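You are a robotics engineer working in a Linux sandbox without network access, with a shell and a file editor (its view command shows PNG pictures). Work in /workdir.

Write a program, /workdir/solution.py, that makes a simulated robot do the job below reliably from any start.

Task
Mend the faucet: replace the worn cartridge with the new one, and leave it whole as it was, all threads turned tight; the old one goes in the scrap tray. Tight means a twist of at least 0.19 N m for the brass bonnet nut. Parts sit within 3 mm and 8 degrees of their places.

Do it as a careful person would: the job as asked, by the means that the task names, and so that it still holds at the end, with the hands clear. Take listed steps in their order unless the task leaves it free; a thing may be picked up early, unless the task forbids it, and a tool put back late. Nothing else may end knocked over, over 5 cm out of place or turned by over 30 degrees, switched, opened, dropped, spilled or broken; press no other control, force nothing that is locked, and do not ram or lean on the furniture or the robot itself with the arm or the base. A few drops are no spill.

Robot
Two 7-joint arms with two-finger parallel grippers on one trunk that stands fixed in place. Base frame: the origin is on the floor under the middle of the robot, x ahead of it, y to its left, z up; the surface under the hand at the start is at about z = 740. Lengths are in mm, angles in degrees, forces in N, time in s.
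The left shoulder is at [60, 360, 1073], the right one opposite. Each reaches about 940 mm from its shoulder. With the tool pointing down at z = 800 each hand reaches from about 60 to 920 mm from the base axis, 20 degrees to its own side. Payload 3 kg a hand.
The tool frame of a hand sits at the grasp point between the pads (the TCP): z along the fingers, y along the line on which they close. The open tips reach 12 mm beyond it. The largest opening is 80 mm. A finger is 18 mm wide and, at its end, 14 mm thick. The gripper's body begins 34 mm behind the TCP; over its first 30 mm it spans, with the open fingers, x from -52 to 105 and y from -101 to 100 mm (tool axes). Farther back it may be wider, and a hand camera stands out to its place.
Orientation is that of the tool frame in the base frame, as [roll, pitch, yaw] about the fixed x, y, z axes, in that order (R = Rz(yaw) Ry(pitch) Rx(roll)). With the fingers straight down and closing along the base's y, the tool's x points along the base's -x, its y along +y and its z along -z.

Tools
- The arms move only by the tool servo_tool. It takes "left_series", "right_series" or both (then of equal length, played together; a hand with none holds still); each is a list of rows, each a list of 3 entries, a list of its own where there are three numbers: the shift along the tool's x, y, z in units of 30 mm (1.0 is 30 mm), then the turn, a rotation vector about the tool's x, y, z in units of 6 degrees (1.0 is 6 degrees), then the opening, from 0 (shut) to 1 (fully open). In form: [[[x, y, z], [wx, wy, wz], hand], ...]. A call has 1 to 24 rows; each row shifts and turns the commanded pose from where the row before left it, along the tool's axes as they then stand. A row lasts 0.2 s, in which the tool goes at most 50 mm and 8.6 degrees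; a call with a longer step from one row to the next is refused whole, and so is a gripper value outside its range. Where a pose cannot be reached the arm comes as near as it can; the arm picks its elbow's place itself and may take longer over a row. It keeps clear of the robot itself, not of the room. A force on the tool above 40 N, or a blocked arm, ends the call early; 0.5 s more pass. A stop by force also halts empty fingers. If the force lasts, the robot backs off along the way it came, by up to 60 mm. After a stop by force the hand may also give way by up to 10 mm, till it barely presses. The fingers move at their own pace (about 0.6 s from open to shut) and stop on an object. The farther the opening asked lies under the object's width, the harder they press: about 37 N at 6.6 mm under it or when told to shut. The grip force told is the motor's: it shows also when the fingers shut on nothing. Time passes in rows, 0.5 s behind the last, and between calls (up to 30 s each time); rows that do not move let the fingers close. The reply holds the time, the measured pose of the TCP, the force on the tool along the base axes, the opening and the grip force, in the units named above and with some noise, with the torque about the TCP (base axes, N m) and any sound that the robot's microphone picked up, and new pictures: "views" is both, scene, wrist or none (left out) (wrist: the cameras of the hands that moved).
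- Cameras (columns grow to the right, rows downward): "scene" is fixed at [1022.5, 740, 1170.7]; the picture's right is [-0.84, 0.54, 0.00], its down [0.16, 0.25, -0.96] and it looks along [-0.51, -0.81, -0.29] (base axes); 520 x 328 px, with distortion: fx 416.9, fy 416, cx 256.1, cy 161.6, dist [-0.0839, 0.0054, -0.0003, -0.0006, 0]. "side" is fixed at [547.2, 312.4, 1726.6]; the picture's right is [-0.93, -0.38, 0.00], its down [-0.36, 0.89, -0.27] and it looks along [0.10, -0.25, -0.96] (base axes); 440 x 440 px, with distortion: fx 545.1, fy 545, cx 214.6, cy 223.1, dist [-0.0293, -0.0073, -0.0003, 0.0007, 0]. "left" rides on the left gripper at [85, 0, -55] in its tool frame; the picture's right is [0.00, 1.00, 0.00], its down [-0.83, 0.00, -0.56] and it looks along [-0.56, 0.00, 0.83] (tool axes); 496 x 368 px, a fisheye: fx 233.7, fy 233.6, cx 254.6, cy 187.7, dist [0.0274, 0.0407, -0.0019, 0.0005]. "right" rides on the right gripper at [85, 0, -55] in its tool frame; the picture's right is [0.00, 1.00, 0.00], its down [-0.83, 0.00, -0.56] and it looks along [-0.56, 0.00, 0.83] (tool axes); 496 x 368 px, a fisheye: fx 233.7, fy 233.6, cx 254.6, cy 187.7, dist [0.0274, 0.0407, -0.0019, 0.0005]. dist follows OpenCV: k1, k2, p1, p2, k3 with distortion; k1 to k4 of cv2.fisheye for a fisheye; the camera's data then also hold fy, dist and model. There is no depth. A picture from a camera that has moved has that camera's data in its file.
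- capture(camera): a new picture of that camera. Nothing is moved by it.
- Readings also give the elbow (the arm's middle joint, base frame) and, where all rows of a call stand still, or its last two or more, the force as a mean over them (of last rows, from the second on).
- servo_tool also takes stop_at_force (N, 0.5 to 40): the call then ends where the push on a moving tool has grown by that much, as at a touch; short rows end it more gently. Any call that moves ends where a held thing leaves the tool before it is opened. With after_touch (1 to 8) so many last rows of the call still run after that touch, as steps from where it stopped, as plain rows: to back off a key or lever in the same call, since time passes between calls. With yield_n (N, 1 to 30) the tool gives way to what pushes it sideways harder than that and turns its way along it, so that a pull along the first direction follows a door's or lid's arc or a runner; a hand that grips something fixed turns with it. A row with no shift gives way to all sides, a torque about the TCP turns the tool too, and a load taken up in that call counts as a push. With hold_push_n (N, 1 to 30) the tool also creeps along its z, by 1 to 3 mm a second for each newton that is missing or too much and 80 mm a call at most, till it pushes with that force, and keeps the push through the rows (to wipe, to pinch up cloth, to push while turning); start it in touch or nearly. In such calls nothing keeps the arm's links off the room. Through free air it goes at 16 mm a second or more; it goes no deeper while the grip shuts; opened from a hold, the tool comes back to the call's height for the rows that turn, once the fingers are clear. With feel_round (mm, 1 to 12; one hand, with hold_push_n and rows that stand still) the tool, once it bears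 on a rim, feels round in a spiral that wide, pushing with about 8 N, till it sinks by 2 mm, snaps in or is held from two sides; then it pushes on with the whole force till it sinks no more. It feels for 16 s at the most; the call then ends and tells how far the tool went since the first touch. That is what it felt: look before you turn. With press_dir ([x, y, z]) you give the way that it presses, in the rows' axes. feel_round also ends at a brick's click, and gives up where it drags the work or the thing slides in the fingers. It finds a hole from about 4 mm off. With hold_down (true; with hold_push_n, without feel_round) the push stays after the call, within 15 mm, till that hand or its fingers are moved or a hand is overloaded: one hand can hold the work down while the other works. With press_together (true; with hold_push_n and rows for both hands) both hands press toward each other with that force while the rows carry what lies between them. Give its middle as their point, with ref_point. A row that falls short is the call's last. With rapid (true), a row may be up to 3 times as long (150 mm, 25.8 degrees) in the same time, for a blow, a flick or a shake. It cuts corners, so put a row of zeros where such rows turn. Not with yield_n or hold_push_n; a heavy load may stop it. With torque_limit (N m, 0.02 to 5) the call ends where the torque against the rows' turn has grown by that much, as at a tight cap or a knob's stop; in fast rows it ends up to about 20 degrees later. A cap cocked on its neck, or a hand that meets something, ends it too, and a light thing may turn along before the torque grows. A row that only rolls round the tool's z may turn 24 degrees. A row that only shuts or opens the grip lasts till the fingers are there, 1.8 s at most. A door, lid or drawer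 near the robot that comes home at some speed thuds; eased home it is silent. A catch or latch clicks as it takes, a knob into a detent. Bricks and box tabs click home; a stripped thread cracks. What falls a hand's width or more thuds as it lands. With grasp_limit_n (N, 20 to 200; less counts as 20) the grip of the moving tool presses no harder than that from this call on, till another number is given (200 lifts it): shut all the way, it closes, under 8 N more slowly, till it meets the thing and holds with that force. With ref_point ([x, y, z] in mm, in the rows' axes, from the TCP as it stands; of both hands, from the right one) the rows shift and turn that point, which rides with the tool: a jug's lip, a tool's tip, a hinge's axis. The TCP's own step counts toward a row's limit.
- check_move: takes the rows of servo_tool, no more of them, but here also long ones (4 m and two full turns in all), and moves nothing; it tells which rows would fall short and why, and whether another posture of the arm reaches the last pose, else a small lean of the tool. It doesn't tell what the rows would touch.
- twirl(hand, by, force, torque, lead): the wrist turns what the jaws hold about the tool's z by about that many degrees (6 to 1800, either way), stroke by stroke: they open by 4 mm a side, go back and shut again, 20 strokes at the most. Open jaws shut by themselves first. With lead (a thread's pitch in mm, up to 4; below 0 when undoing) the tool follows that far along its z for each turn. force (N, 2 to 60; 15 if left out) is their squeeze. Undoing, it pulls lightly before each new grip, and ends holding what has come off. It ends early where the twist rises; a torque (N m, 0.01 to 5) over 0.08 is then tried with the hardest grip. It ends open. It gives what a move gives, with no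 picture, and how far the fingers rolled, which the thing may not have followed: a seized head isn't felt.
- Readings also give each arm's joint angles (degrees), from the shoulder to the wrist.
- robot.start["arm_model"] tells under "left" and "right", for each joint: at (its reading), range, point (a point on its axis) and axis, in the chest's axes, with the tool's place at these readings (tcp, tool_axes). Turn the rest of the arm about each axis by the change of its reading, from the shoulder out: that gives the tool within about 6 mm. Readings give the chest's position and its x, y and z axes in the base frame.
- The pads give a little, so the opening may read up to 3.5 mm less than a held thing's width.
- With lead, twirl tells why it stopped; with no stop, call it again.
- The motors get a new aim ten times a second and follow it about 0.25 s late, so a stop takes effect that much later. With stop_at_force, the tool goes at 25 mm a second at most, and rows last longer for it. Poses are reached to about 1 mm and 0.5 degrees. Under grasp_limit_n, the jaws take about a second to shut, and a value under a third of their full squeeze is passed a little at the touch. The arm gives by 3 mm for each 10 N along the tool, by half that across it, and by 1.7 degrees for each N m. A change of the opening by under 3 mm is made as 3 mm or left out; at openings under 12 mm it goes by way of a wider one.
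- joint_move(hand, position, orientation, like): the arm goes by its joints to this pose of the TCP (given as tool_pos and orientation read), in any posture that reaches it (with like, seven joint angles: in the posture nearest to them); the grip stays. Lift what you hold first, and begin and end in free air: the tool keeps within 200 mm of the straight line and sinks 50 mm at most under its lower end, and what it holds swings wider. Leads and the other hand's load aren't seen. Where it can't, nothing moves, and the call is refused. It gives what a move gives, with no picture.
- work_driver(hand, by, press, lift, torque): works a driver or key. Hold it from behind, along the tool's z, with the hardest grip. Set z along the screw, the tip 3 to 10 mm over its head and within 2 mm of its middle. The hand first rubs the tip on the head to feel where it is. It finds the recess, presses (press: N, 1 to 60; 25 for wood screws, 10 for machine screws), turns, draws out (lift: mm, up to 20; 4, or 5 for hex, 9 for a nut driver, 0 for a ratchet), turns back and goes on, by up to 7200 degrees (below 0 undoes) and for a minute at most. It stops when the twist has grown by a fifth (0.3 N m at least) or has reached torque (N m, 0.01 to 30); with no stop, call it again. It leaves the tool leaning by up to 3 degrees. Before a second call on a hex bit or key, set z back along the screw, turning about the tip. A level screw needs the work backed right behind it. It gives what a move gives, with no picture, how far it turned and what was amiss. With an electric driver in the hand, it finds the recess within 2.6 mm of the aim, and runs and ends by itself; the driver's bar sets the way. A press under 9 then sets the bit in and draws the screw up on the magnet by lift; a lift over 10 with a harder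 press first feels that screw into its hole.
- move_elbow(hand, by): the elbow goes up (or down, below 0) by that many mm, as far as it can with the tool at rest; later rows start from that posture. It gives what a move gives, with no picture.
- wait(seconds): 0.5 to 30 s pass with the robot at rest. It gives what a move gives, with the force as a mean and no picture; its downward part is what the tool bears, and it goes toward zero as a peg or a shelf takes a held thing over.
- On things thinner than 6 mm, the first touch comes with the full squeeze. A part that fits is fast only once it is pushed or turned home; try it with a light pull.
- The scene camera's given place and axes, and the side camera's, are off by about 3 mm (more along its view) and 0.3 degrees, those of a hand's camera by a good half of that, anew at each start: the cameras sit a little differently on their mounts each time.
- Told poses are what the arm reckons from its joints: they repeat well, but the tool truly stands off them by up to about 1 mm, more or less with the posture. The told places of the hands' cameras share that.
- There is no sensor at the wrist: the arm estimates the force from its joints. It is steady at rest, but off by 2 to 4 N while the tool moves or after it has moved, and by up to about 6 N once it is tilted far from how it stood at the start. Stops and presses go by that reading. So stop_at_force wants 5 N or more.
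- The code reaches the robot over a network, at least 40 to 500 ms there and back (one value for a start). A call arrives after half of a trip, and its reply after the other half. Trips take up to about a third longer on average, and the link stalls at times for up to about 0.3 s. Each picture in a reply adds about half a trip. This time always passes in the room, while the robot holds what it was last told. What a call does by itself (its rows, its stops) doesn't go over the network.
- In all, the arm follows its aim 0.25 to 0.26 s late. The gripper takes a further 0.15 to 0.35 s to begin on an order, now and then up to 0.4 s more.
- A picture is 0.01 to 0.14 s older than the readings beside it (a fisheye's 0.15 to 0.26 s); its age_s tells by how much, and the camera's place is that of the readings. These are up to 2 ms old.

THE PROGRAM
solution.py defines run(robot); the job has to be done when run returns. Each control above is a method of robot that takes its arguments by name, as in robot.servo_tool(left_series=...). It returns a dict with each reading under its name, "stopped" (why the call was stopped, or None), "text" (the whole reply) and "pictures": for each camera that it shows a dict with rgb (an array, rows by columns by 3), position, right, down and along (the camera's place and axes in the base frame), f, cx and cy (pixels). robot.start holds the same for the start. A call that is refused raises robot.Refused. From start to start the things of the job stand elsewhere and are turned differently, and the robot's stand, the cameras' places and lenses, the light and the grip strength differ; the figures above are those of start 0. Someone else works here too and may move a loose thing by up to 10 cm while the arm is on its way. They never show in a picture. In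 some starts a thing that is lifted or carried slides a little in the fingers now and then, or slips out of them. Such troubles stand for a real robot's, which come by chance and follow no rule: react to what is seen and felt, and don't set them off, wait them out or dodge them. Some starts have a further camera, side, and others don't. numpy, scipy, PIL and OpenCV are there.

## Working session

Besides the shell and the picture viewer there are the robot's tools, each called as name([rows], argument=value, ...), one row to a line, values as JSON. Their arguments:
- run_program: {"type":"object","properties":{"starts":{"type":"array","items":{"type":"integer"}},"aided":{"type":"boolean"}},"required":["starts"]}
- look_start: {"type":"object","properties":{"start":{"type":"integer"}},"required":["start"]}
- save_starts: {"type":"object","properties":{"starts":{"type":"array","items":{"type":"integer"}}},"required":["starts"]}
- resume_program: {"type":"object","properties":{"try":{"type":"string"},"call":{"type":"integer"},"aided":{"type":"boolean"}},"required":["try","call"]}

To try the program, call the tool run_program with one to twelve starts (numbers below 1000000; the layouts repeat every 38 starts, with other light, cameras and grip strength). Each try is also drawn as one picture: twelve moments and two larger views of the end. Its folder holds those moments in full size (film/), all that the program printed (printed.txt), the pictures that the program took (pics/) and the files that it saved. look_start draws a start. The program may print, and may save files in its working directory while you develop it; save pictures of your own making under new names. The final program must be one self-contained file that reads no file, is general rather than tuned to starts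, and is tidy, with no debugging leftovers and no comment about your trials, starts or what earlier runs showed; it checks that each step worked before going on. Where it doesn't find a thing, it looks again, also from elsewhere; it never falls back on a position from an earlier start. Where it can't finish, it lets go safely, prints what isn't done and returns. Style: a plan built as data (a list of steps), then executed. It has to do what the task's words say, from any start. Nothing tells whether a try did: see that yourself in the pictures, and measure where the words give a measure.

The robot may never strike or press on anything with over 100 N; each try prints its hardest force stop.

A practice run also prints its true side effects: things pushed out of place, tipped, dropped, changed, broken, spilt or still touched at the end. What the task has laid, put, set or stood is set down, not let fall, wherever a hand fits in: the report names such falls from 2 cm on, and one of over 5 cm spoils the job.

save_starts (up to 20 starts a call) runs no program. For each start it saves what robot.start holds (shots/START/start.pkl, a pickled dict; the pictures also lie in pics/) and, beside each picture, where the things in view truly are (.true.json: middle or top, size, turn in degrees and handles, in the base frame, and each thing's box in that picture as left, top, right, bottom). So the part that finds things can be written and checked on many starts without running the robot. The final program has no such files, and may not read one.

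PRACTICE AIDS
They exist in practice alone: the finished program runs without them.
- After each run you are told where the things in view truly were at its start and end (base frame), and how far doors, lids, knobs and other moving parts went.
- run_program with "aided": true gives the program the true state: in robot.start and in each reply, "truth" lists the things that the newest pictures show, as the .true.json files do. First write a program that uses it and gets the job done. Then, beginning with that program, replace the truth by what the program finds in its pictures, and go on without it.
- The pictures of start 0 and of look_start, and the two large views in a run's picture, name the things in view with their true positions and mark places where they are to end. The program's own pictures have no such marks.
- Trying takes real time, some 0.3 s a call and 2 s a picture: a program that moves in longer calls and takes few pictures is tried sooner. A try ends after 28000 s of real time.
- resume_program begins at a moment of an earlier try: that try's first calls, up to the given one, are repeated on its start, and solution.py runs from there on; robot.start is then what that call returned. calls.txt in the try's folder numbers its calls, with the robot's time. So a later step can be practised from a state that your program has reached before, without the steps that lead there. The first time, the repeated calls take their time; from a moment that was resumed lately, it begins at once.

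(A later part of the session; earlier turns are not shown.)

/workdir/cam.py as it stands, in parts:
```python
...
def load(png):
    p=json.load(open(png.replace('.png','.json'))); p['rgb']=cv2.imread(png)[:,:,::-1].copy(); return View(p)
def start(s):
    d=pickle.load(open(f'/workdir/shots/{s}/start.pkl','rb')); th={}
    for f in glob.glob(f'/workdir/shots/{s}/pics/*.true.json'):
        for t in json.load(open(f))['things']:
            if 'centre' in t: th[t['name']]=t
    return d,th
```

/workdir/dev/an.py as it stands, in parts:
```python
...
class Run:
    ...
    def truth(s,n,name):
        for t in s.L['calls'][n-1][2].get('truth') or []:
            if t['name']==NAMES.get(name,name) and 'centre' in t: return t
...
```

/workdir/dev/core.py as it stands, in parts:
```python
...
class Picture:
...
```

```bash
cd /workdir; cat > t18.py <<'E'
from dev.an import *
import pickle
for s in range(0,38,4):
    st=pickle.load(open(f'shots/{s}/start.pkl','rb'))
    for side in ('left','right'):
        p=Picture(st['pictures'][side]); tcp=np.array(st[side+'_tool_pos']); ax=Rotation.from_euler('xyz',st[side+'_orientation'],degrees=True).as_matrix()
        M=p.told[1]@ax
        print(s,side,(p.told[0]-tcp)@ax,Rotation.from_matrix(M).as_euler('xyz',degrees=True),end=' | ')
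    print()
print(st['arm_model']['left'].keys(), st['arm_model']['left']['tcp'], st['arm_model']['left']['tool_axes'])
print({k:(v.tolist() if hasattr(v,'tolist') else v) for k,v in st['pictures']['left'].items() if k!='rgb'})
E
python t18.py; cut -c1-200 runs/022_start0/trace.txt | sed -n 150,330p | grep -v "find_tray\|best_pose\|^ \["
```

```text
0 left [ 85.2   -0.2  -55.05] [ -0.03  34.23 -89.99] | 0 right [ 85.3   0.  -54.8] [ -0.05  34.18 -90.05] | 
4 left [ 85.    -0.35 -55.2 ] [  0.07  34.2  -90.  ] | 4 right [ 85.6    0.3  -54.75] [ -0.03  34.2  -90.06] | 
8 left [ 85.5    0.3  -54.85] [  0.11  34.24 -89.93] | 8 right [ 84.7   0.7 -54.8] [  0.04  34.17 -89.95] | 
12 left [ 84.6  -0.3 -55. ] [  0.11  34.21 -89.97] | 12 right [ 85.5    0.15 -55.05] [ -0.03  34.22 -90.06] | 
16 left [ 84.7   -0.25 -55.05] [ -0.04  34.33 -90.12] | 16 right [ 85.4   -0.2  -54.95] [  0.02  34.26 -90.  ] | 
20 left [ 85.1   -0.35 -55.2 ] [ -0.05  34.16 -89.99] | 20 right [ 85.3    0.55 -55.  ] [ -0.04  34.16 -90.06] | 
24 left [ 85.    0.8 -55.4] [ -0.02  34.24 -89.97] | 24 right [ 84.4   -0.25 -54.55] [  0.01  34.23 -89.95] | 
28 left [ 85.5   0.2 -55.2] [  0.08  34.22 -89.94] | 28 right [ 84.6   0.1 -54.5] [  0.07  34.22 -89.98] | 
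32 left [ 85.5   0.5 -55. ] [ -0.11  34.28 -90.08] | 32 right [ 84.8    0.1  -54.65] [ -0.14  34.27 -90.12] | 
36 left [ 85.4  -0.  -55. ] [  0.01  34.29 -89.91] | 36 right [ 84.9   0.4 -54.8] [  0.01  34.32 -89.92] | 
dict_keys(['at', 'range', 'point', 'axis', 'slides', 'tcp', 'tool_axes']) [603.2, 136.3, -29.1] [[-1.0, -0.0002, -0.0004], [-0.0002, 1.0, -0.0002], [0.0004, -0.0002, -1.0]]
{'position': [517.8, 136.3, 1098.9], 'right': [-0.0014, 1.0, -0.0007], 'down': [0.8262, 0.0014, 0.5634], 'along': [0.5634, 0.0002, -0.8262], 'f': 233.7, 'cx': 254.6, 'cy': 187.7, 'fy': 233.6, 'dist': [0.0274, 0.0407, -0.0019, 0.0005], 'model': 'fisheye', 'age_s': 0.244}
[100] > grip (, nut)
[101]    mv1 t191.6 [617.6, -59.2, 853.8] [179.7, -0.4, 128.9] F[3.7, 3.4, 0.1] Tz-0.04 g49.0   
[102]    mv1 t192.6 [617.6, -59.2, 853.8] [179.7, -0.4, 128.9] F[4.3, 3.5, -1.9] Tz-0.05 g49.0   
[103]    mv16 t196.6 [618.2, -60.3, 855.9] [-179.7, -0.2, 19.3] F[4.1, 0.5, -2.3] Tz0.05 g48.8 {'torque_limit': 1.0}  
[104]    mv5 t198.4 [616.9, -59.8, 860.6] [-179.6, -0.2, 19.1] F[1.9, 0.4, -2.5] Tz0.03 g48.8   
[104] STEP take off the nut
[104] > take (, nut)
[105]    mv3 t199.8 [616.6, -60.9, 936.1] [-179.6, -0.1, 19.1] F[0.9, 0.7, -2.5] Tz0.02 g48.8   
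[105] > set_down (, )
[106]    mv7 t202.0 [483.8, 57.5, 937.1] [-179.7, -0.1, 49.1] F[0.3, 0.3, -3.2] Tz-0.02 g48.8   
[107] find_standing (pic107, new cartridge, arr(13, 13, 3)) -> (0.41, [454.24 -25.34 740.  ])
[107] find_standing (pic107, lever, arr(13, 13, 3)) -> (0.44, [ 497.48 -144.66  740.  ])
[107] find_standing (pic107, dome, arr(13, 13, 3)) -> (0.51, [ 543.89 -192.41  740.  ])
[107] follow (, pic107) -> True
[108]    mv2 t203.9 [483.5, 57.7, 936.9] [-179.7, -0.1, 49.0] F[-0.1, 0.5, -2.7] Tz-0.03 g48.8   
[109] find_standing (pic109, new cartridge, arr(13, 13, 3)) -> (0.40, [454.43 -25.84 740.  ])
[109] find_standing (pic109, lever, arr(13, 13, 3)) -> (0.43, [ 497.51 -144.75  740.  ])
[109] find_standing (pic109, dome, arr(13, 13, 3)) -> (0.46, [ 544.12 -192.62  740.  ])
[109] follow (, pic109) -> False
[109] find_held (pic109, Hold(nut,[ -0.  -0. -32.],p0.0,y1096.5), [483.5  57.7 936.9], [[ 0.66  0.75 -0.  ]
[109] Hold(nut,[  1.55  -0.51 -36.88],p1.9,y1096.5)
[110]    mv2 t206.4 [488.6, 50.1, 937.2] [-179.5, 1.8, 49.1] F[-0.1, 1.5, -0.7] Tz0.05 g48.8   
[111] find_standing (pic111, new cartridge, arr(13, 13, 3)) -> (0.40, [454.62 -25.64 740.  ])
[111] find_standing (pic111, lever, arr(13, 13, 3)) -> (0.42, [ 497.65 -144.67  740.  ])
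[111] find_standing (pic111, dome, arr(13, 13, 3)) -> (0.48, [ 544.03 -192.21  740.  ])
[111] follow (, pic111) -> False
[111] find_held (pic111, Hold(nut,[  1.55  -0.51 -36.88],p1.9,y1096.5), [488.6  50.1 937.2], [[ 0.65  0.76 -0.03]
[111] Hold(nut,[  1.55  -0.8  -36.62],p2.0,y1096.5)
[112]    mv2 t208.9 [486.7, 49.4, 869.0] [-179.6, 1.7, 49.1] F[-0.4, -0.1, 0.6] Tz0.11 g48.8   
[113]    mv22 t214.1 [485.3, 47.6, 785.9] [-179.9, 1.7, 49.1] F[0.3, 0.2, 0.0] Tz0.02 g48.8 {'stop_at_force': 7.0}  
[114]    mv7 t216.4 [485.1, 47.6, 777.9] [-180.0, 1.7, 49.1] F[1.2, 1.6, 0.4] Tz0.1 g48.8 {'stop_at_force': 7.0} STOP stopped in row 7 (right hand): the force on the tool changed by as much as was ask
[114] > release (, [483.59  47.08 740.  ])
[115]    mv1 t217.8 [485.1, 47.6, 778.0] [-180.0, 1.7, 49.1] F[1.1, 1.2, 0.7] Tz0.09 g63.7   
[116]    mv3 t219.2 [485.7, 48.5, 827.5] [-180.0, 1.7, 49.1] F[0.6, 0.9, 0.2] Tz0.02 g63.7   
[117] find_standing (pic117, nut, arr(35, 35, 3)) -> (0.72, [483.34  46.78 740.  ])
[117] STEP take off the ring
[117] > take (, ring)
[118]    mv4 t221.3 [488.3, 50.5, 935.1] [-179.9, 1.6, 49.1] F[1.7, 1.1, -0.8] Tz0.06 g63.7   
[119]    mv20 t226.0 [617.5, -60.7, 933.0] [179.5, 0.1, -105.5] F[0.8, 1.8, -0.3] Tz-0.04 g55.9   
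[120]    mv3 t227.5 [617.7, -60.6, 857.8] [179.6, 0.1, -105.3] F[1.1, -0.2, 0.0] Tz-0.03 g55.9   
[121]    mv2 t228.7 [617.5, -60.6, 857.9] [179.6, 0.1, -105.2] F[0.9, -0.1, -0.3] Tz-0.02 g55.9   
[122]    mv2 t229.9 [618.3, -59.8, 856.8] [179.6, 0.1, -105.2] F[1.4, 0.0, 0.8] Tz0.01 g55.9   
[123]    mv2 t231.1 [617.3, -59.2, 857.0] [179.6, 0.1, -105.2] F[2.0, -0.8, 0.1] Tz0.0 g55.9   
[124]    mv2 t232.2 [617.3, -59.2, 853.1] [179.6, 0.1, -105.3] F[1.4, 0.3, 0.5] Tz-0.02 g55.9   
[124] > grip (, ring)
[125]    mv1 t234.1 [617.3, -59.2, 853.1] [179.6, 0.1, -105.3] F[1.2, 0.1, 0.5] Tz-0.01 g32.7   
[126]    mv10 t237.0 [617.4, -59.5, 867.6] [179.6, 0.1, -105.3] F[1.4, 0.4, -1.3] Tz0.0 g32.7   
[127]    mv2 t238.2 [617.4, -60.0, 933.5] [179.5, 0.0, -105.3] F[0.7, 1.0, -1.2] Tz0.01 g32.7   
[127] > set_down (, )
[128]    mv5 t240.2 [545.5, -133.1, 933.8] [179.5, -0.3, -135.3] F[0.9, 0.7, -0.3] Tz0.08 g32.7   
[129] find_standing (pic129, new cartridge, arr(13, 13, 3)) -> (0.70, [455.61 -24.95 740.  ])
[129] find_standing (pic129, lever, arr(13, 13, 3)) -> (0.56, [ 498.43 -144.49  740.  ])
[129] find_standing (pic129, dome, arr(13, 13, 3)) -> (0.64, [ 545.08 -191.7   740.  ])
[129] find_standing (pic129, nut, arr(13, 13, 3)) -> (0.77, [484.35  47.52 740.  ])
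[129] follow (, pic129) -> False
[129] find_held (pic129, Hold(ring,[ -0.   -0.  -14.5],p0.0,y-30.0), [ 545.5 -133.1  933.8], [[-0.71 -0.7  -0.01]
[129] Hold(ring,[  0.51   0.54 -13.02],p-1.5,y-30.0)
[130]    mv3 t242.8 [545.3, -132.0, 847.9] [179.5, -0.3, -135.2] F[-0.4, 1.5, 1.6] Tz0.08 g32.7   
[131]    mv23 t248.2 [545.0, -131.9, 758.4] [179.5, -0.3, -135.2] F[0.4, 1.0, 1.1] Tz0.04 g32.7 {'stop_at_force': 7.0}  
[132]    mv7 t250.2 [545.6, -131.5, 753.0] [179.5, -0.3, -135.2] F[0.8, 1.4, 0.5] Tz0.0 g32.7 {'stop_at_force': 7.0} STOP stopped in row 6 (right hand): the force on the tool changed by as much as was
[132] > release (, [ 545.7  -130.48  740.  ])
[133]    mv1 t251.6 [544.8, -132.3, 753.0] [179.5, -0.3, -135.2] F[1.1, 2.1, 0.0] Tz-0.01 g48.5   
[134]    mv3 t253.0 [545.0, -132.2, 802.8] [180.0, -0.1, -135.2] F[0.6, 2.6, -0.1] Tz0.0 g48.5   
[135] find_standing (pic135, ring, arr(35, 35, 3)) -> (0.73, [ 544.31 -132.36  740.  ])
[135] STEP put the worn cartridge in the tray
[135] > take (, worn cartridge)
[136]    mv4 t255.1 [544.3, -132.0, 934.9] [180.0, -0.2, -135.2] F[1.3, 1.0, -0.6] Tz-0.02 g48.5   
[137]    mv3 t256.5 [616.1, -60.7, 935.6] [-179.7, 0.0, -135.2] F[0.2, -0.7, 0.0] Tz0.01 g31.5   
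[138]    mv2 t257.7 [616.9, -61.5, 870.5] [-179.7, 0.2, -135.3] F[0.5, 1.2, -0.5] Tz0.0 g31.5   
[139]    mv2 t258.9 [617.5, -59.3, 870.6] [-179.7, 0.2, -135.3] F[-0.1, 1.0, 0.3] Tz0.07 g31.5   
[140]    mv2 t260.1 [617.6, -59.4, 870.6] [-179.7, 0.2, -135.3] F[-0.1, 1.2, 0.3] Tz0.04 g31.5   
[141]    mv2 t261.2 [618.0, -61.1, 870.6] [-179.7, 0.2, -135.3] F[0.3, 0.6, 0.8] Tz0.0 g31.5   
[142]    mv2 t262.4 [618.1, -60.8, 866.3] [-179.7, 0.2, -135.3] F[0.1, 0.9, 1.2] Tz0.07 g31.5   
[142] > grip (, worn cartridge)
[143]    mv1 t263.8 [618.0, -60.8, 866.3] [-179.7, 0.2, -135.5] F[-0.3, 1.1, 1.3] Tz-0.1 g9.0   
[144]    mv10 t266.6 [618.4, -60.6, 880.4] [-179.7, 0.2, -135.3] F[1.3, 1.0, -1.0] Tz-0.04 g9.0   
[145]    mv2 t267.8 [617.6, -60.6, 934.8] [-179.7, 0.1, -135.2] F[1.4, 1.8, -2.0] Tz0.01 g9.0   
[145] > set_down (, )
[146]    mv6 t270.0 [581.8, 89.2, 934.7] [-179.7, 0.2, -99.9] F[0.6, -0.7, 0.6] Tz0.07 g9.0   
[147] find_standing (pic147, new cartridge, arr(13, 13, 3)) -> (0.00, None)
[147] find_standing (pic147, new cartridge, arr(29823, 3)) -> (0.24, [459.39 -19.47 740.  ])
[147] find_standing (pic147, nut, arr(13, 13, 3)) -> (0.71, [483.74  47.38 740.  ])
[147] follow (, pic147) -> True
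[148]    mv2 t271.9 [602.5, 102.9, 935.2] [-179.6, 0.2, -100.0] F[0.6, 0.9, -2.1] Tz0.13 g9.0   
[149] find_standing (pic149, nut, arr(13, 13, 3)) -> (0.73, [483.43  47.49 740.  ])
[149] follow (, pic149) -> False
[149] find_held (pic149, Hold(worn cartridge,[ -0.  -0. -64.],p0.0,y0.0), [602.5 102.9 935.2], [[-0.17 -0.98  0.01]
[149] Hold(worn cartridge,[  0.95   0.24 -63.71],p0.2,y0.0)
[150]    mv2 t274.7 [603.1, 103.1, 899.2] [-179.6, 0.2, -100.0] F[0.8, 1.5, 0.5] Tz0.03 g9.0   
[151]    mv22 t280.0 [603.3, 103.3, 813.9] [-179.7, 0.2, -100.0] F[1.5, 1.6, 0.7] Tz-0.01 g9.0 {'stop_at_force': 7.0}  
[152]    mv7 t282.1 [603.6, 103.3, 808.1] [-179.7, 0.2, -100.0] F[1.4, 1.6, -0.2] Tz0.11 g9.0 {'stop_at_force': 7.0} STOP stopped in row 7 (right hand): the force on the tool changed by as much as was
[152] > release (, [603.87 104.27 744.  ])
[153]    mv1 t283.3 [603.6, 103.3, 808.0] [-179.7, 0.2, -100.0] F[1.3, 1.6, -0.2] Tz0.12 g25.1   
[154]    mv3 t284.7 [603.5, 103.5, 858.0] [-179.7, 0.2, -100.0] F[0.4, 0.7, -1.0] Tz0.0 g25.1   
[155] find_standing (pic155, worn cartridge, arr(35, 35, 3)) -> (0.56, [603.54 103.98 744.  ])
[155] STEP push in the new cartridge
[155] > lower_onto_faucet (, new cartridge)
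[155] > take (, new cartridge)
[156]    mv3 t286.7 [603.4, 103.0, 934.8] [179.8, 0.3, -100.0] F[1.4, 0.6, -1.0] Tz-0.06 g32.0   
[156] > read_yaw (, new cartridge)
[157]    mv16 t290.6 [455.4, -24.7, 934.8] [179.9, 0.1, 155.2] F[1.7, 0.8, -0.1] Tz-0.06 g32.0   
[158] find_standing (pic158, new cartridge, arr(13, 13, 3)) -> (0.79, [455.16 -26.05 740.  ])
[158] find_standing (pic158, lever, arr(13, 13, 3)) -> (0.43, [ 497.35 -144.95  740.  ])
[158] find_standing (pic158, dome, arr(13, 13, 3)) -> (0.53, [ 544.15 -192.72  740.  ])
[158] find_standing (pic158, nut, arr(13, 13, 3)) -> (0.68, [484.2   46.71 740.  ])
[158] find_standing (pic158, ring, arr(13, 13, 3)) -> (0.76, [ 543.24 -134.03  740.  ])
[158] find_standing (pic158, worn cartridge, arr(13, 13, 3)) -> (0.55, [603.37 103.14 744.  ])
[158] follow (, pic158) -> False
[158] find_standing (pic158, new cartridge, arr(23, 23, 3)) -> (0.79, [455.15 -26.04 740.  ])
[159]    mv16 t295.4 [454.9, -26.0, 935.0] [-179.8, 0.0, -94.9] F[0.5, 0.4, -0.4] Tz-0.01 g32.0   
[160] find_standing (pic160, new cartridge, arr(13, 13, 3)) -> (0.70, [455.65 -25.56 740.  ])
[160] find_standing (pic160, lever, arr(13, 13, 3)) -> (0.44, [ 498.3  -144.91  740.  ])
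[160] find_standing (pic160, nut, arr(13, 13, 3)) -> (0.71, [484.85  46.75 740.  ])
[160] find_standing (pic160, ring, arr(13, 13, 3)) -> (0.81, [ 543.8  -133.38  740.  ])
[160] find_standing (pic160, worn cartridge, arr(13, 13, 3)) -> (0.50, [604.38 103.26 744.  ])
[160] follow (, pic160) -> False
[160] find_standing (pic160, new cartridge, arr(23, 23, 3)) -> (0.70, [455.68 -25.56 740.  ])
[161]    mv16 t300.2 [455.1, -25.6, 935.0] [179.9, 0.1, 15.2] F[0.2, 1.0, -1.0] Tz0.1 g32.0   
[162] find_standing (pic162, new cartridge, arr(13, 13, 3)) -> (0.75, [455.24 -25.39 740.  ])
[162] find_standing (pic162, lever, arr(13, 13, 3)) -> (0.45, [ 498.33 -144.51  740.  ])
[162] find_standing (pic162, dome, arr(13, 13, 3)) -> (0.61, [ 544.6  -191.86  740.  ])
[162] find_standing (pic162, nut, arr(13, 13, 3)) -> (0.64, [483.82  47.16 740.  ])
[162] find_standing (pic162, ring, arr(13, 13, 3)) -> (0.79, [ 543.47 -133.22  740.  ])
[162] follow (, pic162) -> False
[162] find_standing (pic162, new cartridge, arr(23, 23, 3)) -> (0.75, [455.26 -25.37 740.  ])
[162] peak_yaw (arr(360,)) -> 270.34
[163]    mv24 t306.4 [455.1, -25.7, 934.8] [-179.9, -0.1, -172.0] F[1.3, 0.8, 1.6] Tz0.05 g32.0   
[164]    mv2 t307.6 [455.0, -25.6, 934.7] [-179.9, -0.1, -179.5] F[1.4, 1.2, 0.2] Tz0.08 g32.0   
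[165] find_standing (pic165, new cartridge, arr(13, 13, 3)) -> (0.78, [455.41 -25.85 740.  ])
[165] find_standing (pic165, lever, arr(13, 13, 3)) -> (0.42, [ 497.99 -144.95  740.  ])
[165] find_standing (pic165, dome, arr(13, 13, 3)) -> (0.57, [ 544.47 -192.54  740.  ])
[165] find_standing (pic165, nut, arr(13, 13, 3)) -> (0.70, [484.35  46.77 740.  ])
[165] find_standing (pic165, ring, arr(13, 13, 3)) -> (0.75, [ 543.66 -133.83  740.  ])
[165] find_standing (pic165, worn cartridge, arr(13, 13, 3)) -> (0.54, [603.36 103.13 744.  ])
[165] follow (, pic165) -> False
[166]    mv3 t309.6 [454.6, -26.0, 847.4] [-179.9, -0.2, -179.4] F[1.1, 1.1, 0.3] Tz-0.01 g32.0   
[167]    mv2 t310.8 [455.0, -25.6, 840.3] [-179.9, -0.1, -179.4] F[1.9, 1.1, 1.1] Tz0.14 g32.0 {'stop_at_force': 7.0}  
[168] find_standing (pic168, new cartridge, arr(23, 23, 3)) -> (0.75, [455.51 -25.7  740.  ])
[169]    mv1 t312.3 [454.9, -25.7, 840.2] [-179.9, -0.1, -179.4] F[1.8, 0.8, 1.2] Tz0.12 g32.0   
[170]    mv9 t315.0 [455.1, -26.2, 804.1] [-179.9, -0.2, -179.4] F[2.3, 1.7, 0.8] Tz0.07 g32.0 {'stop_at_force': 7.0}  
[170] > grip (, new cartridge)
[171]    mv1 t316.4 [455.1, -26.3, 804.1] [-179.9, -0.2, -179.4] F[2.1, 1.7, 0.9] Tz0.08 g9.0   
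[172]    mv4 t318.2 [455.1, -26.6, 935.5] [-179.9, -0.2, -179.4] F[0.2, 0.0, -0.5] Tz0.05 g9.0   
[173]    mv18 t322.6 [617.2, -60.2, 935.6] [-180.0, 0.0, -45.2] F[0.0, 0.9, -1.1] Tz0.03 g9.0   
[174] find_held (pic174, Hold(new cartridge,[ -0.  -0. -64.],p0.0,y270.0), [617.2 -60.2 935.6], [[ 0.7  -0.71  0.  ]
[174] Hold(new cartridge,[  2.26   0.09 -64.02],p0.6,y90.0)
[174] > take (, new cartridge)
[175]    mv24 t329.4 [615.8, -58.5, 935.1] [179.9, 0.8, 134.9] F[1.3, 0.3, -0.6] Tz0.0 g9.0   
```

```bash
cd /workdir; cat > t18.py <<'E'
from dev.an import *
r=Run('022_start0')
for n in range(171,215):
    name,k,rep=r.L['calls'][n-1]
    t=r.truth(n,'new cartridge')
    if name=='capture':
        p=r.pic(n); ax=p.told[1].T@Rotation.from_euler('xyz',[0,34.2,-90],degrees=True).as_matrix(); tcp=p.told[0]-ax@[85,0,-55]
        print(n,'CAM',tcp,t and (np.array(t['centre'])-tcp)@ax, t and t['tilt'])
    else:
        tcp=np.array(rep['right_tool_pos']); ax=Rotation.from_euler('xyz',rep['right_orientation'],degrees=True).as_matrix()
        print(n,'   ',tcp,t and (np.array(t['centre'])-tcp)@ax, t and t['tilt'], rep['right_wrist_force'],rep['right_joint angles'])
E
python t18.py
```

```text
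171     [455.1 -26.3 804.1] [ 0.    0.35 27.1 ] 0 [2.1, 1.7, 0.9] [50.9, 23.7, -9.6, 133.0, 9.5, 24.1, 32.9]
172     [455.1 -26.6 935.5] [-0.    0.65 27.5 ] 0 [0.2, 0.0, -0.5] [52.7, 6.3, -12.5, 132.9, 2.1, 41.2, 38.1]
173     [617.2 -60.2 935.6] [ 1.13 -0.   26.6 ] 0 [0.0, 0.9, -1.1] [29.3, 23.2, -1.1, 107.6, 0.6, 49.2, -106.8]
174 CAM [616.8  -59.91 935.09] [ 1.62 -0.11 27.09] 0
175     [615.8 -58.5 935.1] [ 0.59  0.45 27.1 ] 1 [1.3, 0.3, -0.6] [55.7, 26.2, -29.6, 107.6, 15.5, 50.0, 63.8]
176 CAM [615.47 -58.15 934.84] [ 0.12  0.48 26.84] 1
177     [615.9 -58.5 935.1] [ 0.66  0.38 27.09] 1 [1.3, 0.3, -0.6] [55.7, 26.2, -29.6, 107.6, 15.5, 50.0, 63.7]
178     [616.7 -58.9 934.9] [ 0.09  0.09 26.9 ] 1 [0.7, 0.7, -1.2] [55.6, 26.3, -29.6, 107.5, 15.6, 50.1, 63.6]
179     [616.2 -58.8 887. ] [ 1.08  0.38 26.99] 1 [0.8, 1.1, -0.4] [55.5, 31.1, -29.0, 108.4, 19.6, 45.2, 61.2]
180     [617.  -59.3 886.9] [ 0.59  0.16 26.89] 1 [1.3, 1.6, -0.2] [55.4, 31.2, -28.9, 108.2, 19.6, 45.3, 61.1]
181     [617.  -59.3 886.8] [ 0.59  0.16 26.79] 1 [1.1, 1.4, -0.2] [55.4, 31.2, -28.9, 108.2, 19.6, 45.3, 61.1]
182     [616.1 -58.8 886.8] [ 1.01  0.45 26.79] 1 [1.2, 1.0, 0.2] [55.5, 31.1, -28.9, 108.4, 19.6, 45.2, 61.2]
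183     [616.8 -58.6 884.9] [ 0.66  0.57 26.89] 0 [1.1, 1.4, -0.5] [55.2, 31.4, -28.7, 108.2, 19.6, 45.1, 61.2]
184     [616.8 -58.9 888.7] [ 0.87  0.78 26.69] 0 [1.5, 1.0, -2.5] [55.4, 31.0, -28.9, 108.2, 19.4, 45.5, 61.3]
185     [617.2 -59.  884.9] [ 1.23  0.52 26.89] 0 [0.8, 1.5, 0.6] [55.1, 31.4, -28.6, 108.2, 19.6, 45.1, 61.2]
186     [616.  -58.5 888.4] [ 0.72  0.35 26.39] 0 [0.8, 1.6, -1.0] [55.3, 30.9, -28.8, 108.3, 19.3, 45.4, 61.4]
187     [618.1 -59.6 888.4] [ 0.86  0.31 26.39] 0 [0.5, 1.6, -0.7] [55.1, 31.1, -28.8, 108.1, 19.3, 45.5, 61.2]
188     [617.1 -59.1 888.3] [ 1.22  0.66 26.29] 0 [1.5, 0.3, -1.1] [55.2, 31.0, -28.8, 108.2, 19.3, 45.4, 61.3]
189     [618.  -58.6 888.7] [ 0.8   0.38 26.69] 0 [1.3, 1.0, -1.0] [55.1, 31.1, -28.7, 108.0, 19.3, 45.6, 61.3]
190     [618.5 -58.7 884.9] [ 1.22  0.14 26.89] 0 [2.6, 1.4, 0.3] [54.8, 31.6, -28.4, 107.8, 19.5, 45.2, 61.2]
191     [618.4 -58.6 888.6] [ 1.08  0.14 26.59] 0 [0.5, 0.9, -1.2] [55.0, 31.1, -28.6, 107.8, 19.2, 45.6, 61.4]
192     [617.1 -59.  888.6] [ 1.15  0.59 26.59] 0 [1.7, 1.1, -1.0] [55.1, 31.0, -28.6, 108.2, 19.2, 45.4, 61.4]
193     [616.9 -57.7 888.5] [ 1.5  -0.19 26.48] 0 [2.2, 0.0, -0.6] [55.1, 31.0, -28.6, 108.1, 19.2, 45.5, 61.5]
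194     [617.2 -59.3 888.3] [ 1.44  0.73 27.28] 0 [1.9, 0.5, -0.4] [55.0, 31.0, -28.6, 108.2, 19.2, 45.4, 61.4]
195     [617.9 -58.9 884.4] [ 1.64 -0.05 26.38] 1 [1.5, 0.2, -0.2] [54.7, 31.5, -28.3, 108.0, 19.4, 45.1, 61.3]
196     [617.6 -58.7 888.7] [ 1.29  0.07 26.68] 1 [0.5, 0.5, -1.7] [54.9, 31.0, -28.4, 108.1, 19.1, 45.5, 61.5]
197     [616.9 -58.4 888.4] [ 2.    0.3  26.38] 1 [1.1, 0.6, 0.0] [55.0, 30.9, -28.4, 108.2, 19.0, 45.4, 61.6]
198     [615.9 -57.6 888.2] [ 1.43 -0.26 26.18] 1 [1.6, 0.1, -0.4] [55.1, 30.9, -28.4, 108.3, 19.0, 45.3, 61.7]
199     [616.3 -59.3 888.1] [ 1.51  0.66 27.08] 1 [1.6, 1.5, -0.2] [55.0, 30.8, -28.4, 108.4, 19.0, 45.3, 61.5]
200     [617.3 -58.7 884.4] [ 1.08  0.28 26.39] 1 [1.0, 1.7, 0.1] [54.7, 31.3, -28.1, 108.2, 19.2, 45.0, 61.4]
201     [616.2 -58.3 888.2] [ 1.49 -0.4  27.18] 1 [1.9, 2.2, -1.4] [55.0, 31.1, -28.4, 107.9, 18.6, 45.9, 62.0]
202     [616.4 -59.  888.1] [ 1.4   0.6  26.08] 1 [1.2, 2.0, -1.5] [55.0, 31.0, -28.4, 108.0, 18.6, 45.8, 61.9]
203     [616.4 -59.  888.1] [ 1.4   0.6  26.08] 1 [1.2, 1.9, -1.6] [55.0, 31.0, -28.4, 108.0, 18.6, 45.8, 61.9]
204     [616.4 -59.  888.1] [ 1.4   0.6  26.08] 1 [1.2, 2.0, -1.5] [55.0, 31.0, -28.4, 108.0, 18.6, 45.8, 61.9]
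205     [616.7 -58.6 884.3] [ 1.33  0.11 26.28] 1 [1.2, 0.8, 0.9] [54.7, 31.5, -28.2, 107.9, 18.8, 45.5, 61.8]
206     [616.8 -58.8 888.4] [ 1.73 -0.09 26.37] 1 [0.6, 0.0, -0.8] [55.1, 30.8, -28.4, 108.5, 18.5, 44.8, 62.0]
207     [615.1 -58.9 888.1] [ 1.3   0.47 26.08] 1 [1.6, 0.7, -0.9] [55.2, 30.6, -28.4, 108.8, 18.5, 44.7, 62.1]
208     [616.2 -59.5 888.1] [ 1.11  0.12 27.08] 1 [1.6, 2.3, 0.3] [55.1, 30.7, -28.4, 108.7, 18.5, 44.7, 62.0]
209     [616.2 -59.5 888.1] [ 1.11  0.12 27.08] 1 [1.5, 2.1, -0.1] [55.1, 30.7, -28.4, 108.7, 18.5, 44.7, 62.0]
210     [616.4 -59.2 884.3] [ 1.68  0.47 26.27] 1 [0.9, 1.5, 1.3] [54.8, 31.1, -28.1, 108.6, 18.7, 44.4, 61.9]
211     [616.1 -60.  887.8] [ 1.39  0.54 26.78] 1 [1.2, -0.4, -1.7] [55.0, 30.7, -28.3, 108.8, 18.4, 44.7, 62.0]
212     [616.7 -59.2 888.7] [ 1.95  0.26 26.66] 1 [1.7, -0.4, -2.2] [55.0, 30.7, -28.3, 108.6, 18.4, 44.8, 62.1]
213     [617.1 -58.8 884.3] [ 1.19  0.4  26.28] 1 [1.9, 2.1, -0.8] [54.7, 31.2, -28.0, 108.5, 18.6, 44.4, 61.9]
214     [616.6 -59.  888.2] [ 1.5   0.46 26.18] 1 [2.1, 0.3, 0.8] [54.6, 31.0, -28.1, 107.9, 18.4, 45.9, 62.0]
```

```bash
cd /workdir; cat > t18.py <<'E'
from dev.an import *
import pickle
r=Run('022_start0'); last=None;lastr=None
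for n in range(171,260):
    name,k,rep=r.L['calls'][n-1]
    t=r.truth(n,'new cartridge')
    if name!='capture':
        tcp=np.array(rep['right_tool_pos']); ax=Rotation.from_euler('xyz',rep['right_orientation'],degrees=True).as_matrix()
        cmd=ax@np.sum([row[0] for row in k['right_series']],0)*30
        c=np.array(t['centre'])
        if last is not None: print(n,'cmd',cmd,'true',c-last,'read',tcp-lastr,'STOP' if rep['stopped'] else '',c)
        last=c;lastr=tcp
for s in range(0,38,4):
    st=pickle.load(open(f'shots/{s}/start.pkl','rb'))
    for side in ('left','right'):
        p=Picture(st['pictures'][side]); m=st['arm_model'][side]; tcp=np.array(m['tcp'])+[0,0,1073]; ax=np.array(m['tool_axes']).T
        print(s,side,(p.told[0]-tcp)@ax,np.array(st[side+'_tool_pos'])-tcp,end=' | ')
    print()
E
python t18.py
```

```text
172 cmd [  0.45   0.23 131.  ] true [  0.   0. 131.] read [  0.   -0.3 131.4]  [455. -26. 908.]
173 cmd [ 66.7  112.15   0.  ] true [163. -35.   1.] read [162.1 -33.6   0.1]  [618. -61. 909.]
175 cmd [1.05 0.99 0.01] true [-2.  3. -1.] read [-1.4  1.7 -0.5]  [616. -58. 908.]
177 cmd [0. 0. 0.] true [0. 0. 0.] read [0.1 0.  0. ]  [616. -58. 908.]
178 cmd [ 0.87 -0.55 -0.  ] true [ 1. -1.  0.] read [ 0.8 -0.4 -0.2]  [617. -59. 908.]
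179 cmd [ -0.03   0.15 -47.85] true [ -1.   1. -48.] read [ -0.5   0.1 -47.9]  [616. -58. 860.]
180 cmd [ 0.57 -0.25 -0.  ] true [ 1. -1.  0.] read [ 0.8 -0.5 -0.1]  [617. -59. 860.]
181 cmd [-0.23  0.25  0.  ] true [0. 0. 0.] read [ 0.   0.  -0.1]  [617. -59. 860.]
182 cmd [-0.23  0.25  0.  ] true [-1.  1.  0.] read [-0.9  0.5  0. ]  [616. -58. 860.]
183 cmd [ -0.05   0.05 -27.  ] true [ 1.  0. -2.] read [ 0.7  0.2 -1.9] STOP [617. -58. 858.]
184 cmd [ 0. -0.  4.] true [0. 0. 4.] read [ 0.  -0.3  3.8]  [617. -58. 862.]
185 cmd [  0.04   0.04 -28.75] true [ 0.  0. -4.] read [ 0.4 -0.1 -3.8] STOP [617. -58. 858.]
186 cmd [0. 0. 4.] true [-1.  0.  4.] read [-1.2  0.5  3.5]  [616. -58. 862.]
187 cmd [ 1.65 -0.47  0.  ] true [ 2. -1.  0.] read [ 2.1 -1.1  0. ]  [618. -59. 862.]
188 cmd [-0.53  0.55  0.  ] true [-1.  1.  0.] read [-1.   0.5 -0.1]  [617. -58. 862.]
189 cmd [0.47 0.05 0.  ] true [1. 0. 0.] read [0.9 0.5 0.4]  [618. -58. 862.]
190 cmd [ -0.     0.   -28.75] true [ 0.  0. -4.] read [ 0.5 -0.1 -3.8] STOP [618. -58. 858.]
191 cmd [ 0. -0.  4.] true [0. 0. 4.] read [-0.1  0.1  3.7]  [618. -58. 862.]
192 cmd [-1.15  0.32 -0.  ] true [-1.  0.  0.] read [-1.3 -0.4  0. ]  [617. -58. 862.]
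193 cmd [0.07 0.64 0.  ] true [-1.  1.  0.] read [-0.2  1.3 -0.1]  [616. -57. 862.]
194 cmd [ 0.27 -0.66 -0.  ] true [ 1. -1. -1.] read [ 0.3 -1.6 -0.2]  [617. -58. 861.]
195 cmd [  0.04   0.04 -28.75] true [ 0.  0. -3.] read [ 0.7  0.4 -3.9] STOP [617. -58. 858.]
196 cmd [0. 0. 4.] true [0. 0. 4.] read [-0.3  0.2  4.3]  [617. -58. 862.]
197 cmd [-1.15  0.42 -0.  ] true [-1.  1.  0.] read [-0.7  0.3 -0.3]  [616. -57. 862.]
198 cmd [-0.53  0.04 -0.  ] true [-1.  0.  0.] read [-1.   0.8 -0.2]  [615. -57. 862.]
199 cmd [ 0.47 -0.76 -0.  ] true [ 1. -1. -1.] read [ 0.4 -1.7 -0.1]  [616. -58. 861.]
200 cmd [ -0.     0.   -28.25] true [ 1.  0. -3.] read [ 1.   0.6 -3.7] STOP [617. -58. 858.]
201 cmd [0.02 0.03 4.  ] true [-2.  0.  3.] read [-1.1  0.4  3.8]  [615. -58. 861.]
202 cmd [ 0.17 -0.2   0.  ] true [1. 0. 1.] read [ 0.2 -0.7 -0.1]  [616. -58. 862.]
203 cmd [-0.11  0.42 -0.  ] true [0. 0. 0.] read [0. 0. 0.]  [616. -58. 862.]
204 cmd [-0.11  0.42 -0.  ] true [0. 0. 0.] read [0. 0. 0.]  [616. -58. 862.]
205 cmd [ -0.1   -0.17 -28.25] true [ 0.  0. -4.] read [ 0.3  0.4 -3.8] STOP [616. -58. 858.]
206 cmd [-0.05 -0.01  4.  ] true [0. 0. 4.] read [ 0.1 -0.2  4.1]  [616. -58. 862.]
207 cmd [-0.91 -0.63 -0.01] true [-1.  0.  0.] read [-1.7 -0.1 -0.3]  [615. -58. 862.]
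208 cmd [ 0.79 -0.53  0.01] true [ 1. -1. -1.] read [ 1.1 -0.6  0. ]  [616. -59. 861.]
209 cmd [-0.31  0.07 -0.  ] true [0. 0. 0.] read [0. 0. 0.]  [616. -59. 861.]
210 cmd [  0.17  -0.04 -28.15] true [ 0.  1. -3.] read [ 0.2  0.3 -3.8] STOP [616. -58. 858.]
211 cmd [-0.  0.  4.] true [ 0. -1.  3.] read [-0.3 -0.8  3.5]  [616. -59. 861.]
212 cmd [0.59 0.57 0.  ] true [0. 1. 1.] read [0.6 0.8 0.9]  [616. -58. 862.]
213 cmd [  0.07   0.07 -28.15] true [ 1.  0. -4.] read [ 0.4  0.4 -4.4] STOP [617. -58. 858.]
214 cmd [0.05 0.01 4.  ] true [-1.  0.  4.] read [-0.5 -0.2  3.9]  [616. -58. 862.]
215 cmd [ 2.17  0.34 -0.02] true [ 2.  0. -1.] read [ 2.3  0.6 -0.2]  [618. -58. 861.]
216 cmd [-0.13 -0.26  0.  ] true [0. 0. 1.] read [0.1 0.  0.1]  [618. -58. 862.]
217 cmd [-0.31 -0.18  0.  ] true [ 0. -1. -1.] read [-0.6 -1.  -0.1]  [618. -59. 861.]
218 cmd [ -0.28   0.   -28.15] true [ 0.  1. -3.] read [ 0.   0.5 -3.9] STOP [618. -58. 858.]
219 cmd [-0.05 -0.01  4.  ] true [0. 0. 3.] read [ 0.  -0.3  3.8]  [618. -58. 861.]
220 cmd [-0.9   1.52 -0.01] true [-1.  1.  0.] read [-0.8  1.5 -0.4]  [617. -57. 861.]
221 cmd [  0.21  -0.07 -27.95] true [ 0.  0. -3.] read [ 0.3 -0.4 -3.2] STOP [617. -57. 858.]
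222 cmd [-0.  0.  4.] true [1. 0. 4.] read [0.  0.  4.1]  [618. -57. 862.]
223 cmd [-1.53  0.89 -0.  ] true [-2.  1.  0.] read [-1.7  1.1 -0.3]  [616. -56. 862.]
224 cmd [ 0.17 -0.21 -0.  ] true [0. 0. 0.] read [0. 0. 0.]  [616. -56. 862.]
225 cmd [ 0.17 -0.21 -0.  ] true [0. 0. 0.] read [0. 0. 0.]  [616. -56. 862.]
226 cmd [  0.07   0.07 -28.15] true [ 0.  0. -3.] read [ 0.3 -0.1 -3.1] STOP [616. -56. 859.]
227 cmd [0.02 0.03 4.  ] true [ 0. -1.  4.] read [-0.1 -0.3  4.2]  [616. -57. 863.]
228 cmd [-0.76  0.27  0.  ] true [-1.  1. -1.] read [-1.   0.4 -0.5]  [615. -56. 862.]
229 cmd [ 0.16 -0.21  0.  ] true [0. 0. 0.] read [ 0.  -0.1  0. ]  [615. -56. 862.]
230 cmd [ -0.07  -0.14 -28.85] true [ 1.  0. -3.] read [ 1.   0.6 -3.4] STOP [616. -56. 859.]
231 cmd [-0.02 -0.03  4.  ] true [-1.  0.  4.] read [-0.7 -1.1  4. ]  [615. -56. 863.]
232 cmd [-0.93 -1.21 -0.01] true [ 0. -1.  0.] read [-0.4 -0.7 -0.1]  [615. -57. 863.]
233 cmd [-0.53 -0.51 -0.  ] true [-1. -1.  0.] read [-0.6 -0.7 -0.2]  [614. -58. 863.]
234 cmd [  0.04   0.11 -29.15] true [ 0.  0. -4.] read [ 0.1  0.  -3.8] STOP [614. -58. 859.]
235 cmd [-0.  0.  4.] true [0. 0. 4.] read [-0.1  0.2  4.3]  [614. -58. 863.]
236 cmd [ 0.54 -1.14 -0.  ] true [ 0. -1.  0.] read [ 0.3 -1.5 -0.2]  [614. -59. 863.]
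237 cmd [0.24 0.36 0.  ] true [0. 0. 0.] read [ 0.   0.  -0.1]  [614. -59. 863.]
238 cmd [0.24 0.36 0.  ] true [ 1.  1. -1.] read [ 0.7  0.9 -0.3]  [615. -58. 862.]
239 cmd [  0.07   0.07 -29.05] true [ 0.  0. -3.] read [-0.1  0.2 -4. ] STOP [615. -58. 859.]
240 cmd [0.05 0.01 4.  ] true [0. 0. 3.] read [0.2 0.3 4. ]  [615. -58. 862.]
241 cmd [ 1.37 -1.36 -0.01] true [ 1. -2.  0.] read [ 1.2 -2.1 -0.1]  [616. -60. 862.]
242 cmd [ 0.17  0.74 -0.  ] true [0. 1. 1.] read [-0.4  1.3  0.6]  [616. -59. 863.]
243 cmd [ 0.57 -0.56 -0.01] true [1. 0. 0.] read [ 0.8 -0.6 -0.1]  [617. -59. 863.]
244 cmd [ -0.21   0.   -28.75] true [ 0.  0. -6.] read [ 0.6 -0.2 -5.3] STOP [617. -59. 857.]
245 cmd [0. 0. 4.] true [-1.  0.  4.] read [-1.   0.6  3.5]  [616. -59. 861.]
246 cmd [ 1.22  0.19 -0.01] true [ 1. -1.  0.] read [ 1.1 -0.7 -0.1]  [617. -60. 861.]
247 cmd [ 0.12  0.89 -0.  ] true [1. 1. 0.] read [ 0.5  0.8 -0.2]  [618. -59. 861.]
248 cmd [-0.38  0.09  0.  ] true [0. 0. 0.] read [0.  0.  0.1]  [618. -59. 861.]
249 cmd [ -0.14  -0.14 -27.85] true [ 0.  0. -4.] read [ 0.3  0.1 -3.6] STOP [618. -59. 857.]
250 cmd [-0.06 -0.03  4.  ] true [0. 1. 4.] read [-0.5  0.2  4.2]  [618. -58. 861.]
251 cmd [-0.47 -0.12 47.3 ] true [-1.  0. 47.] read [-0.4  0.  46.6]  [617. -58. 908.]
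252 cmd [-2.17  0.86 -0.02] true [-2.  0.  0.] read [-2.   0.4  0.2]  [615. -58. 908.]
254 cmd [-0.14  0.68 -0.02] true [1. 0. 1.] read [0.  1.1 0.6]  [616. -58. 909.]
256 cmd [0. 0. 0.] true [0. 0. 0.] read [0.  0.1 0.1]  [616. -58. 909.]
257 cmd [-0.01 -1.18 -0.01] true [ 0. -1. -1.] read [-0.5 -1.2 -0.6]  [616. -59. 908.]
258 cmd [0.49 0.01 0.  ] true [1. 0. 0.] read [ 0.9 -0.6  0. ]  [617. -59. 908.]
259 cmd [-0.4   0.62  0.  ] true [-1.  1.  0.] read [-0.4  1.3 -0.4]  [616. -58. 908.]
0 left [ 84.99  -0.25 -55.06] [ 0.2 -0.1  0. ] | 0 right [ 85.44   0.09 -54.94] [-0.1  0.1  0.2] | 
4 left [ 84.93  -0.65 -55.15] [ 0.1 -0.4  0. ] | 4 right [ 85.63   0.08 -54.7 ] [ 0.  -0.2  0. ] | 
8 left [ 85.58   0.24 -54.98] [-0.1 -0.1  0.1] | 8 right [ 84.82   0.6  -54.77] [-0.1 -0.1  0. ] | 
12 left [ 84.72  -0.33 -55.07] [-0.1 -0.1  0.1] | 12 right [ 85.51  -0.05 -54.94] [ 0.  -0.1 -0.1] | 
16 left [ 84.75  -0.42 -55.02] [-0.1 -0.1 -0.1] | 16 right [ 85.52  -0.25 -55.03] [-0.1 -0.1  0.1] | 
20 left [ 85.19  -0.48 -55.21] [-0.1 -0.2  0. ] | 20 right [ 85.4    0.37 -54.9 ] [-0.1 -0.2 -0.1] | 
24 left [ 85.07   0.7  -55.45] [-0.1 -0.1  0. ] | 24 right [ 84.39  -0.18 -54.57] [0. 0. 0.] | 
28 left [ 85.58   0.22 -55.13] [-0.1  0.  -0.1] | 28 right [ 84.68   0.29 -54.63] [-0.1  0.2  0.1] | 
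32 left [ 85.48   0.29 -55.03] [ 0.  -0.2  0. ] | 32 right [ 84.78   0.06 -54.67] [0. 0. 0.] | 
36 left [ 85.38   0.01 -55.03] [0. 0. 0.] | 36 right [ 84.86   0.44 -54.87] [0. 0. 0.] | 
```

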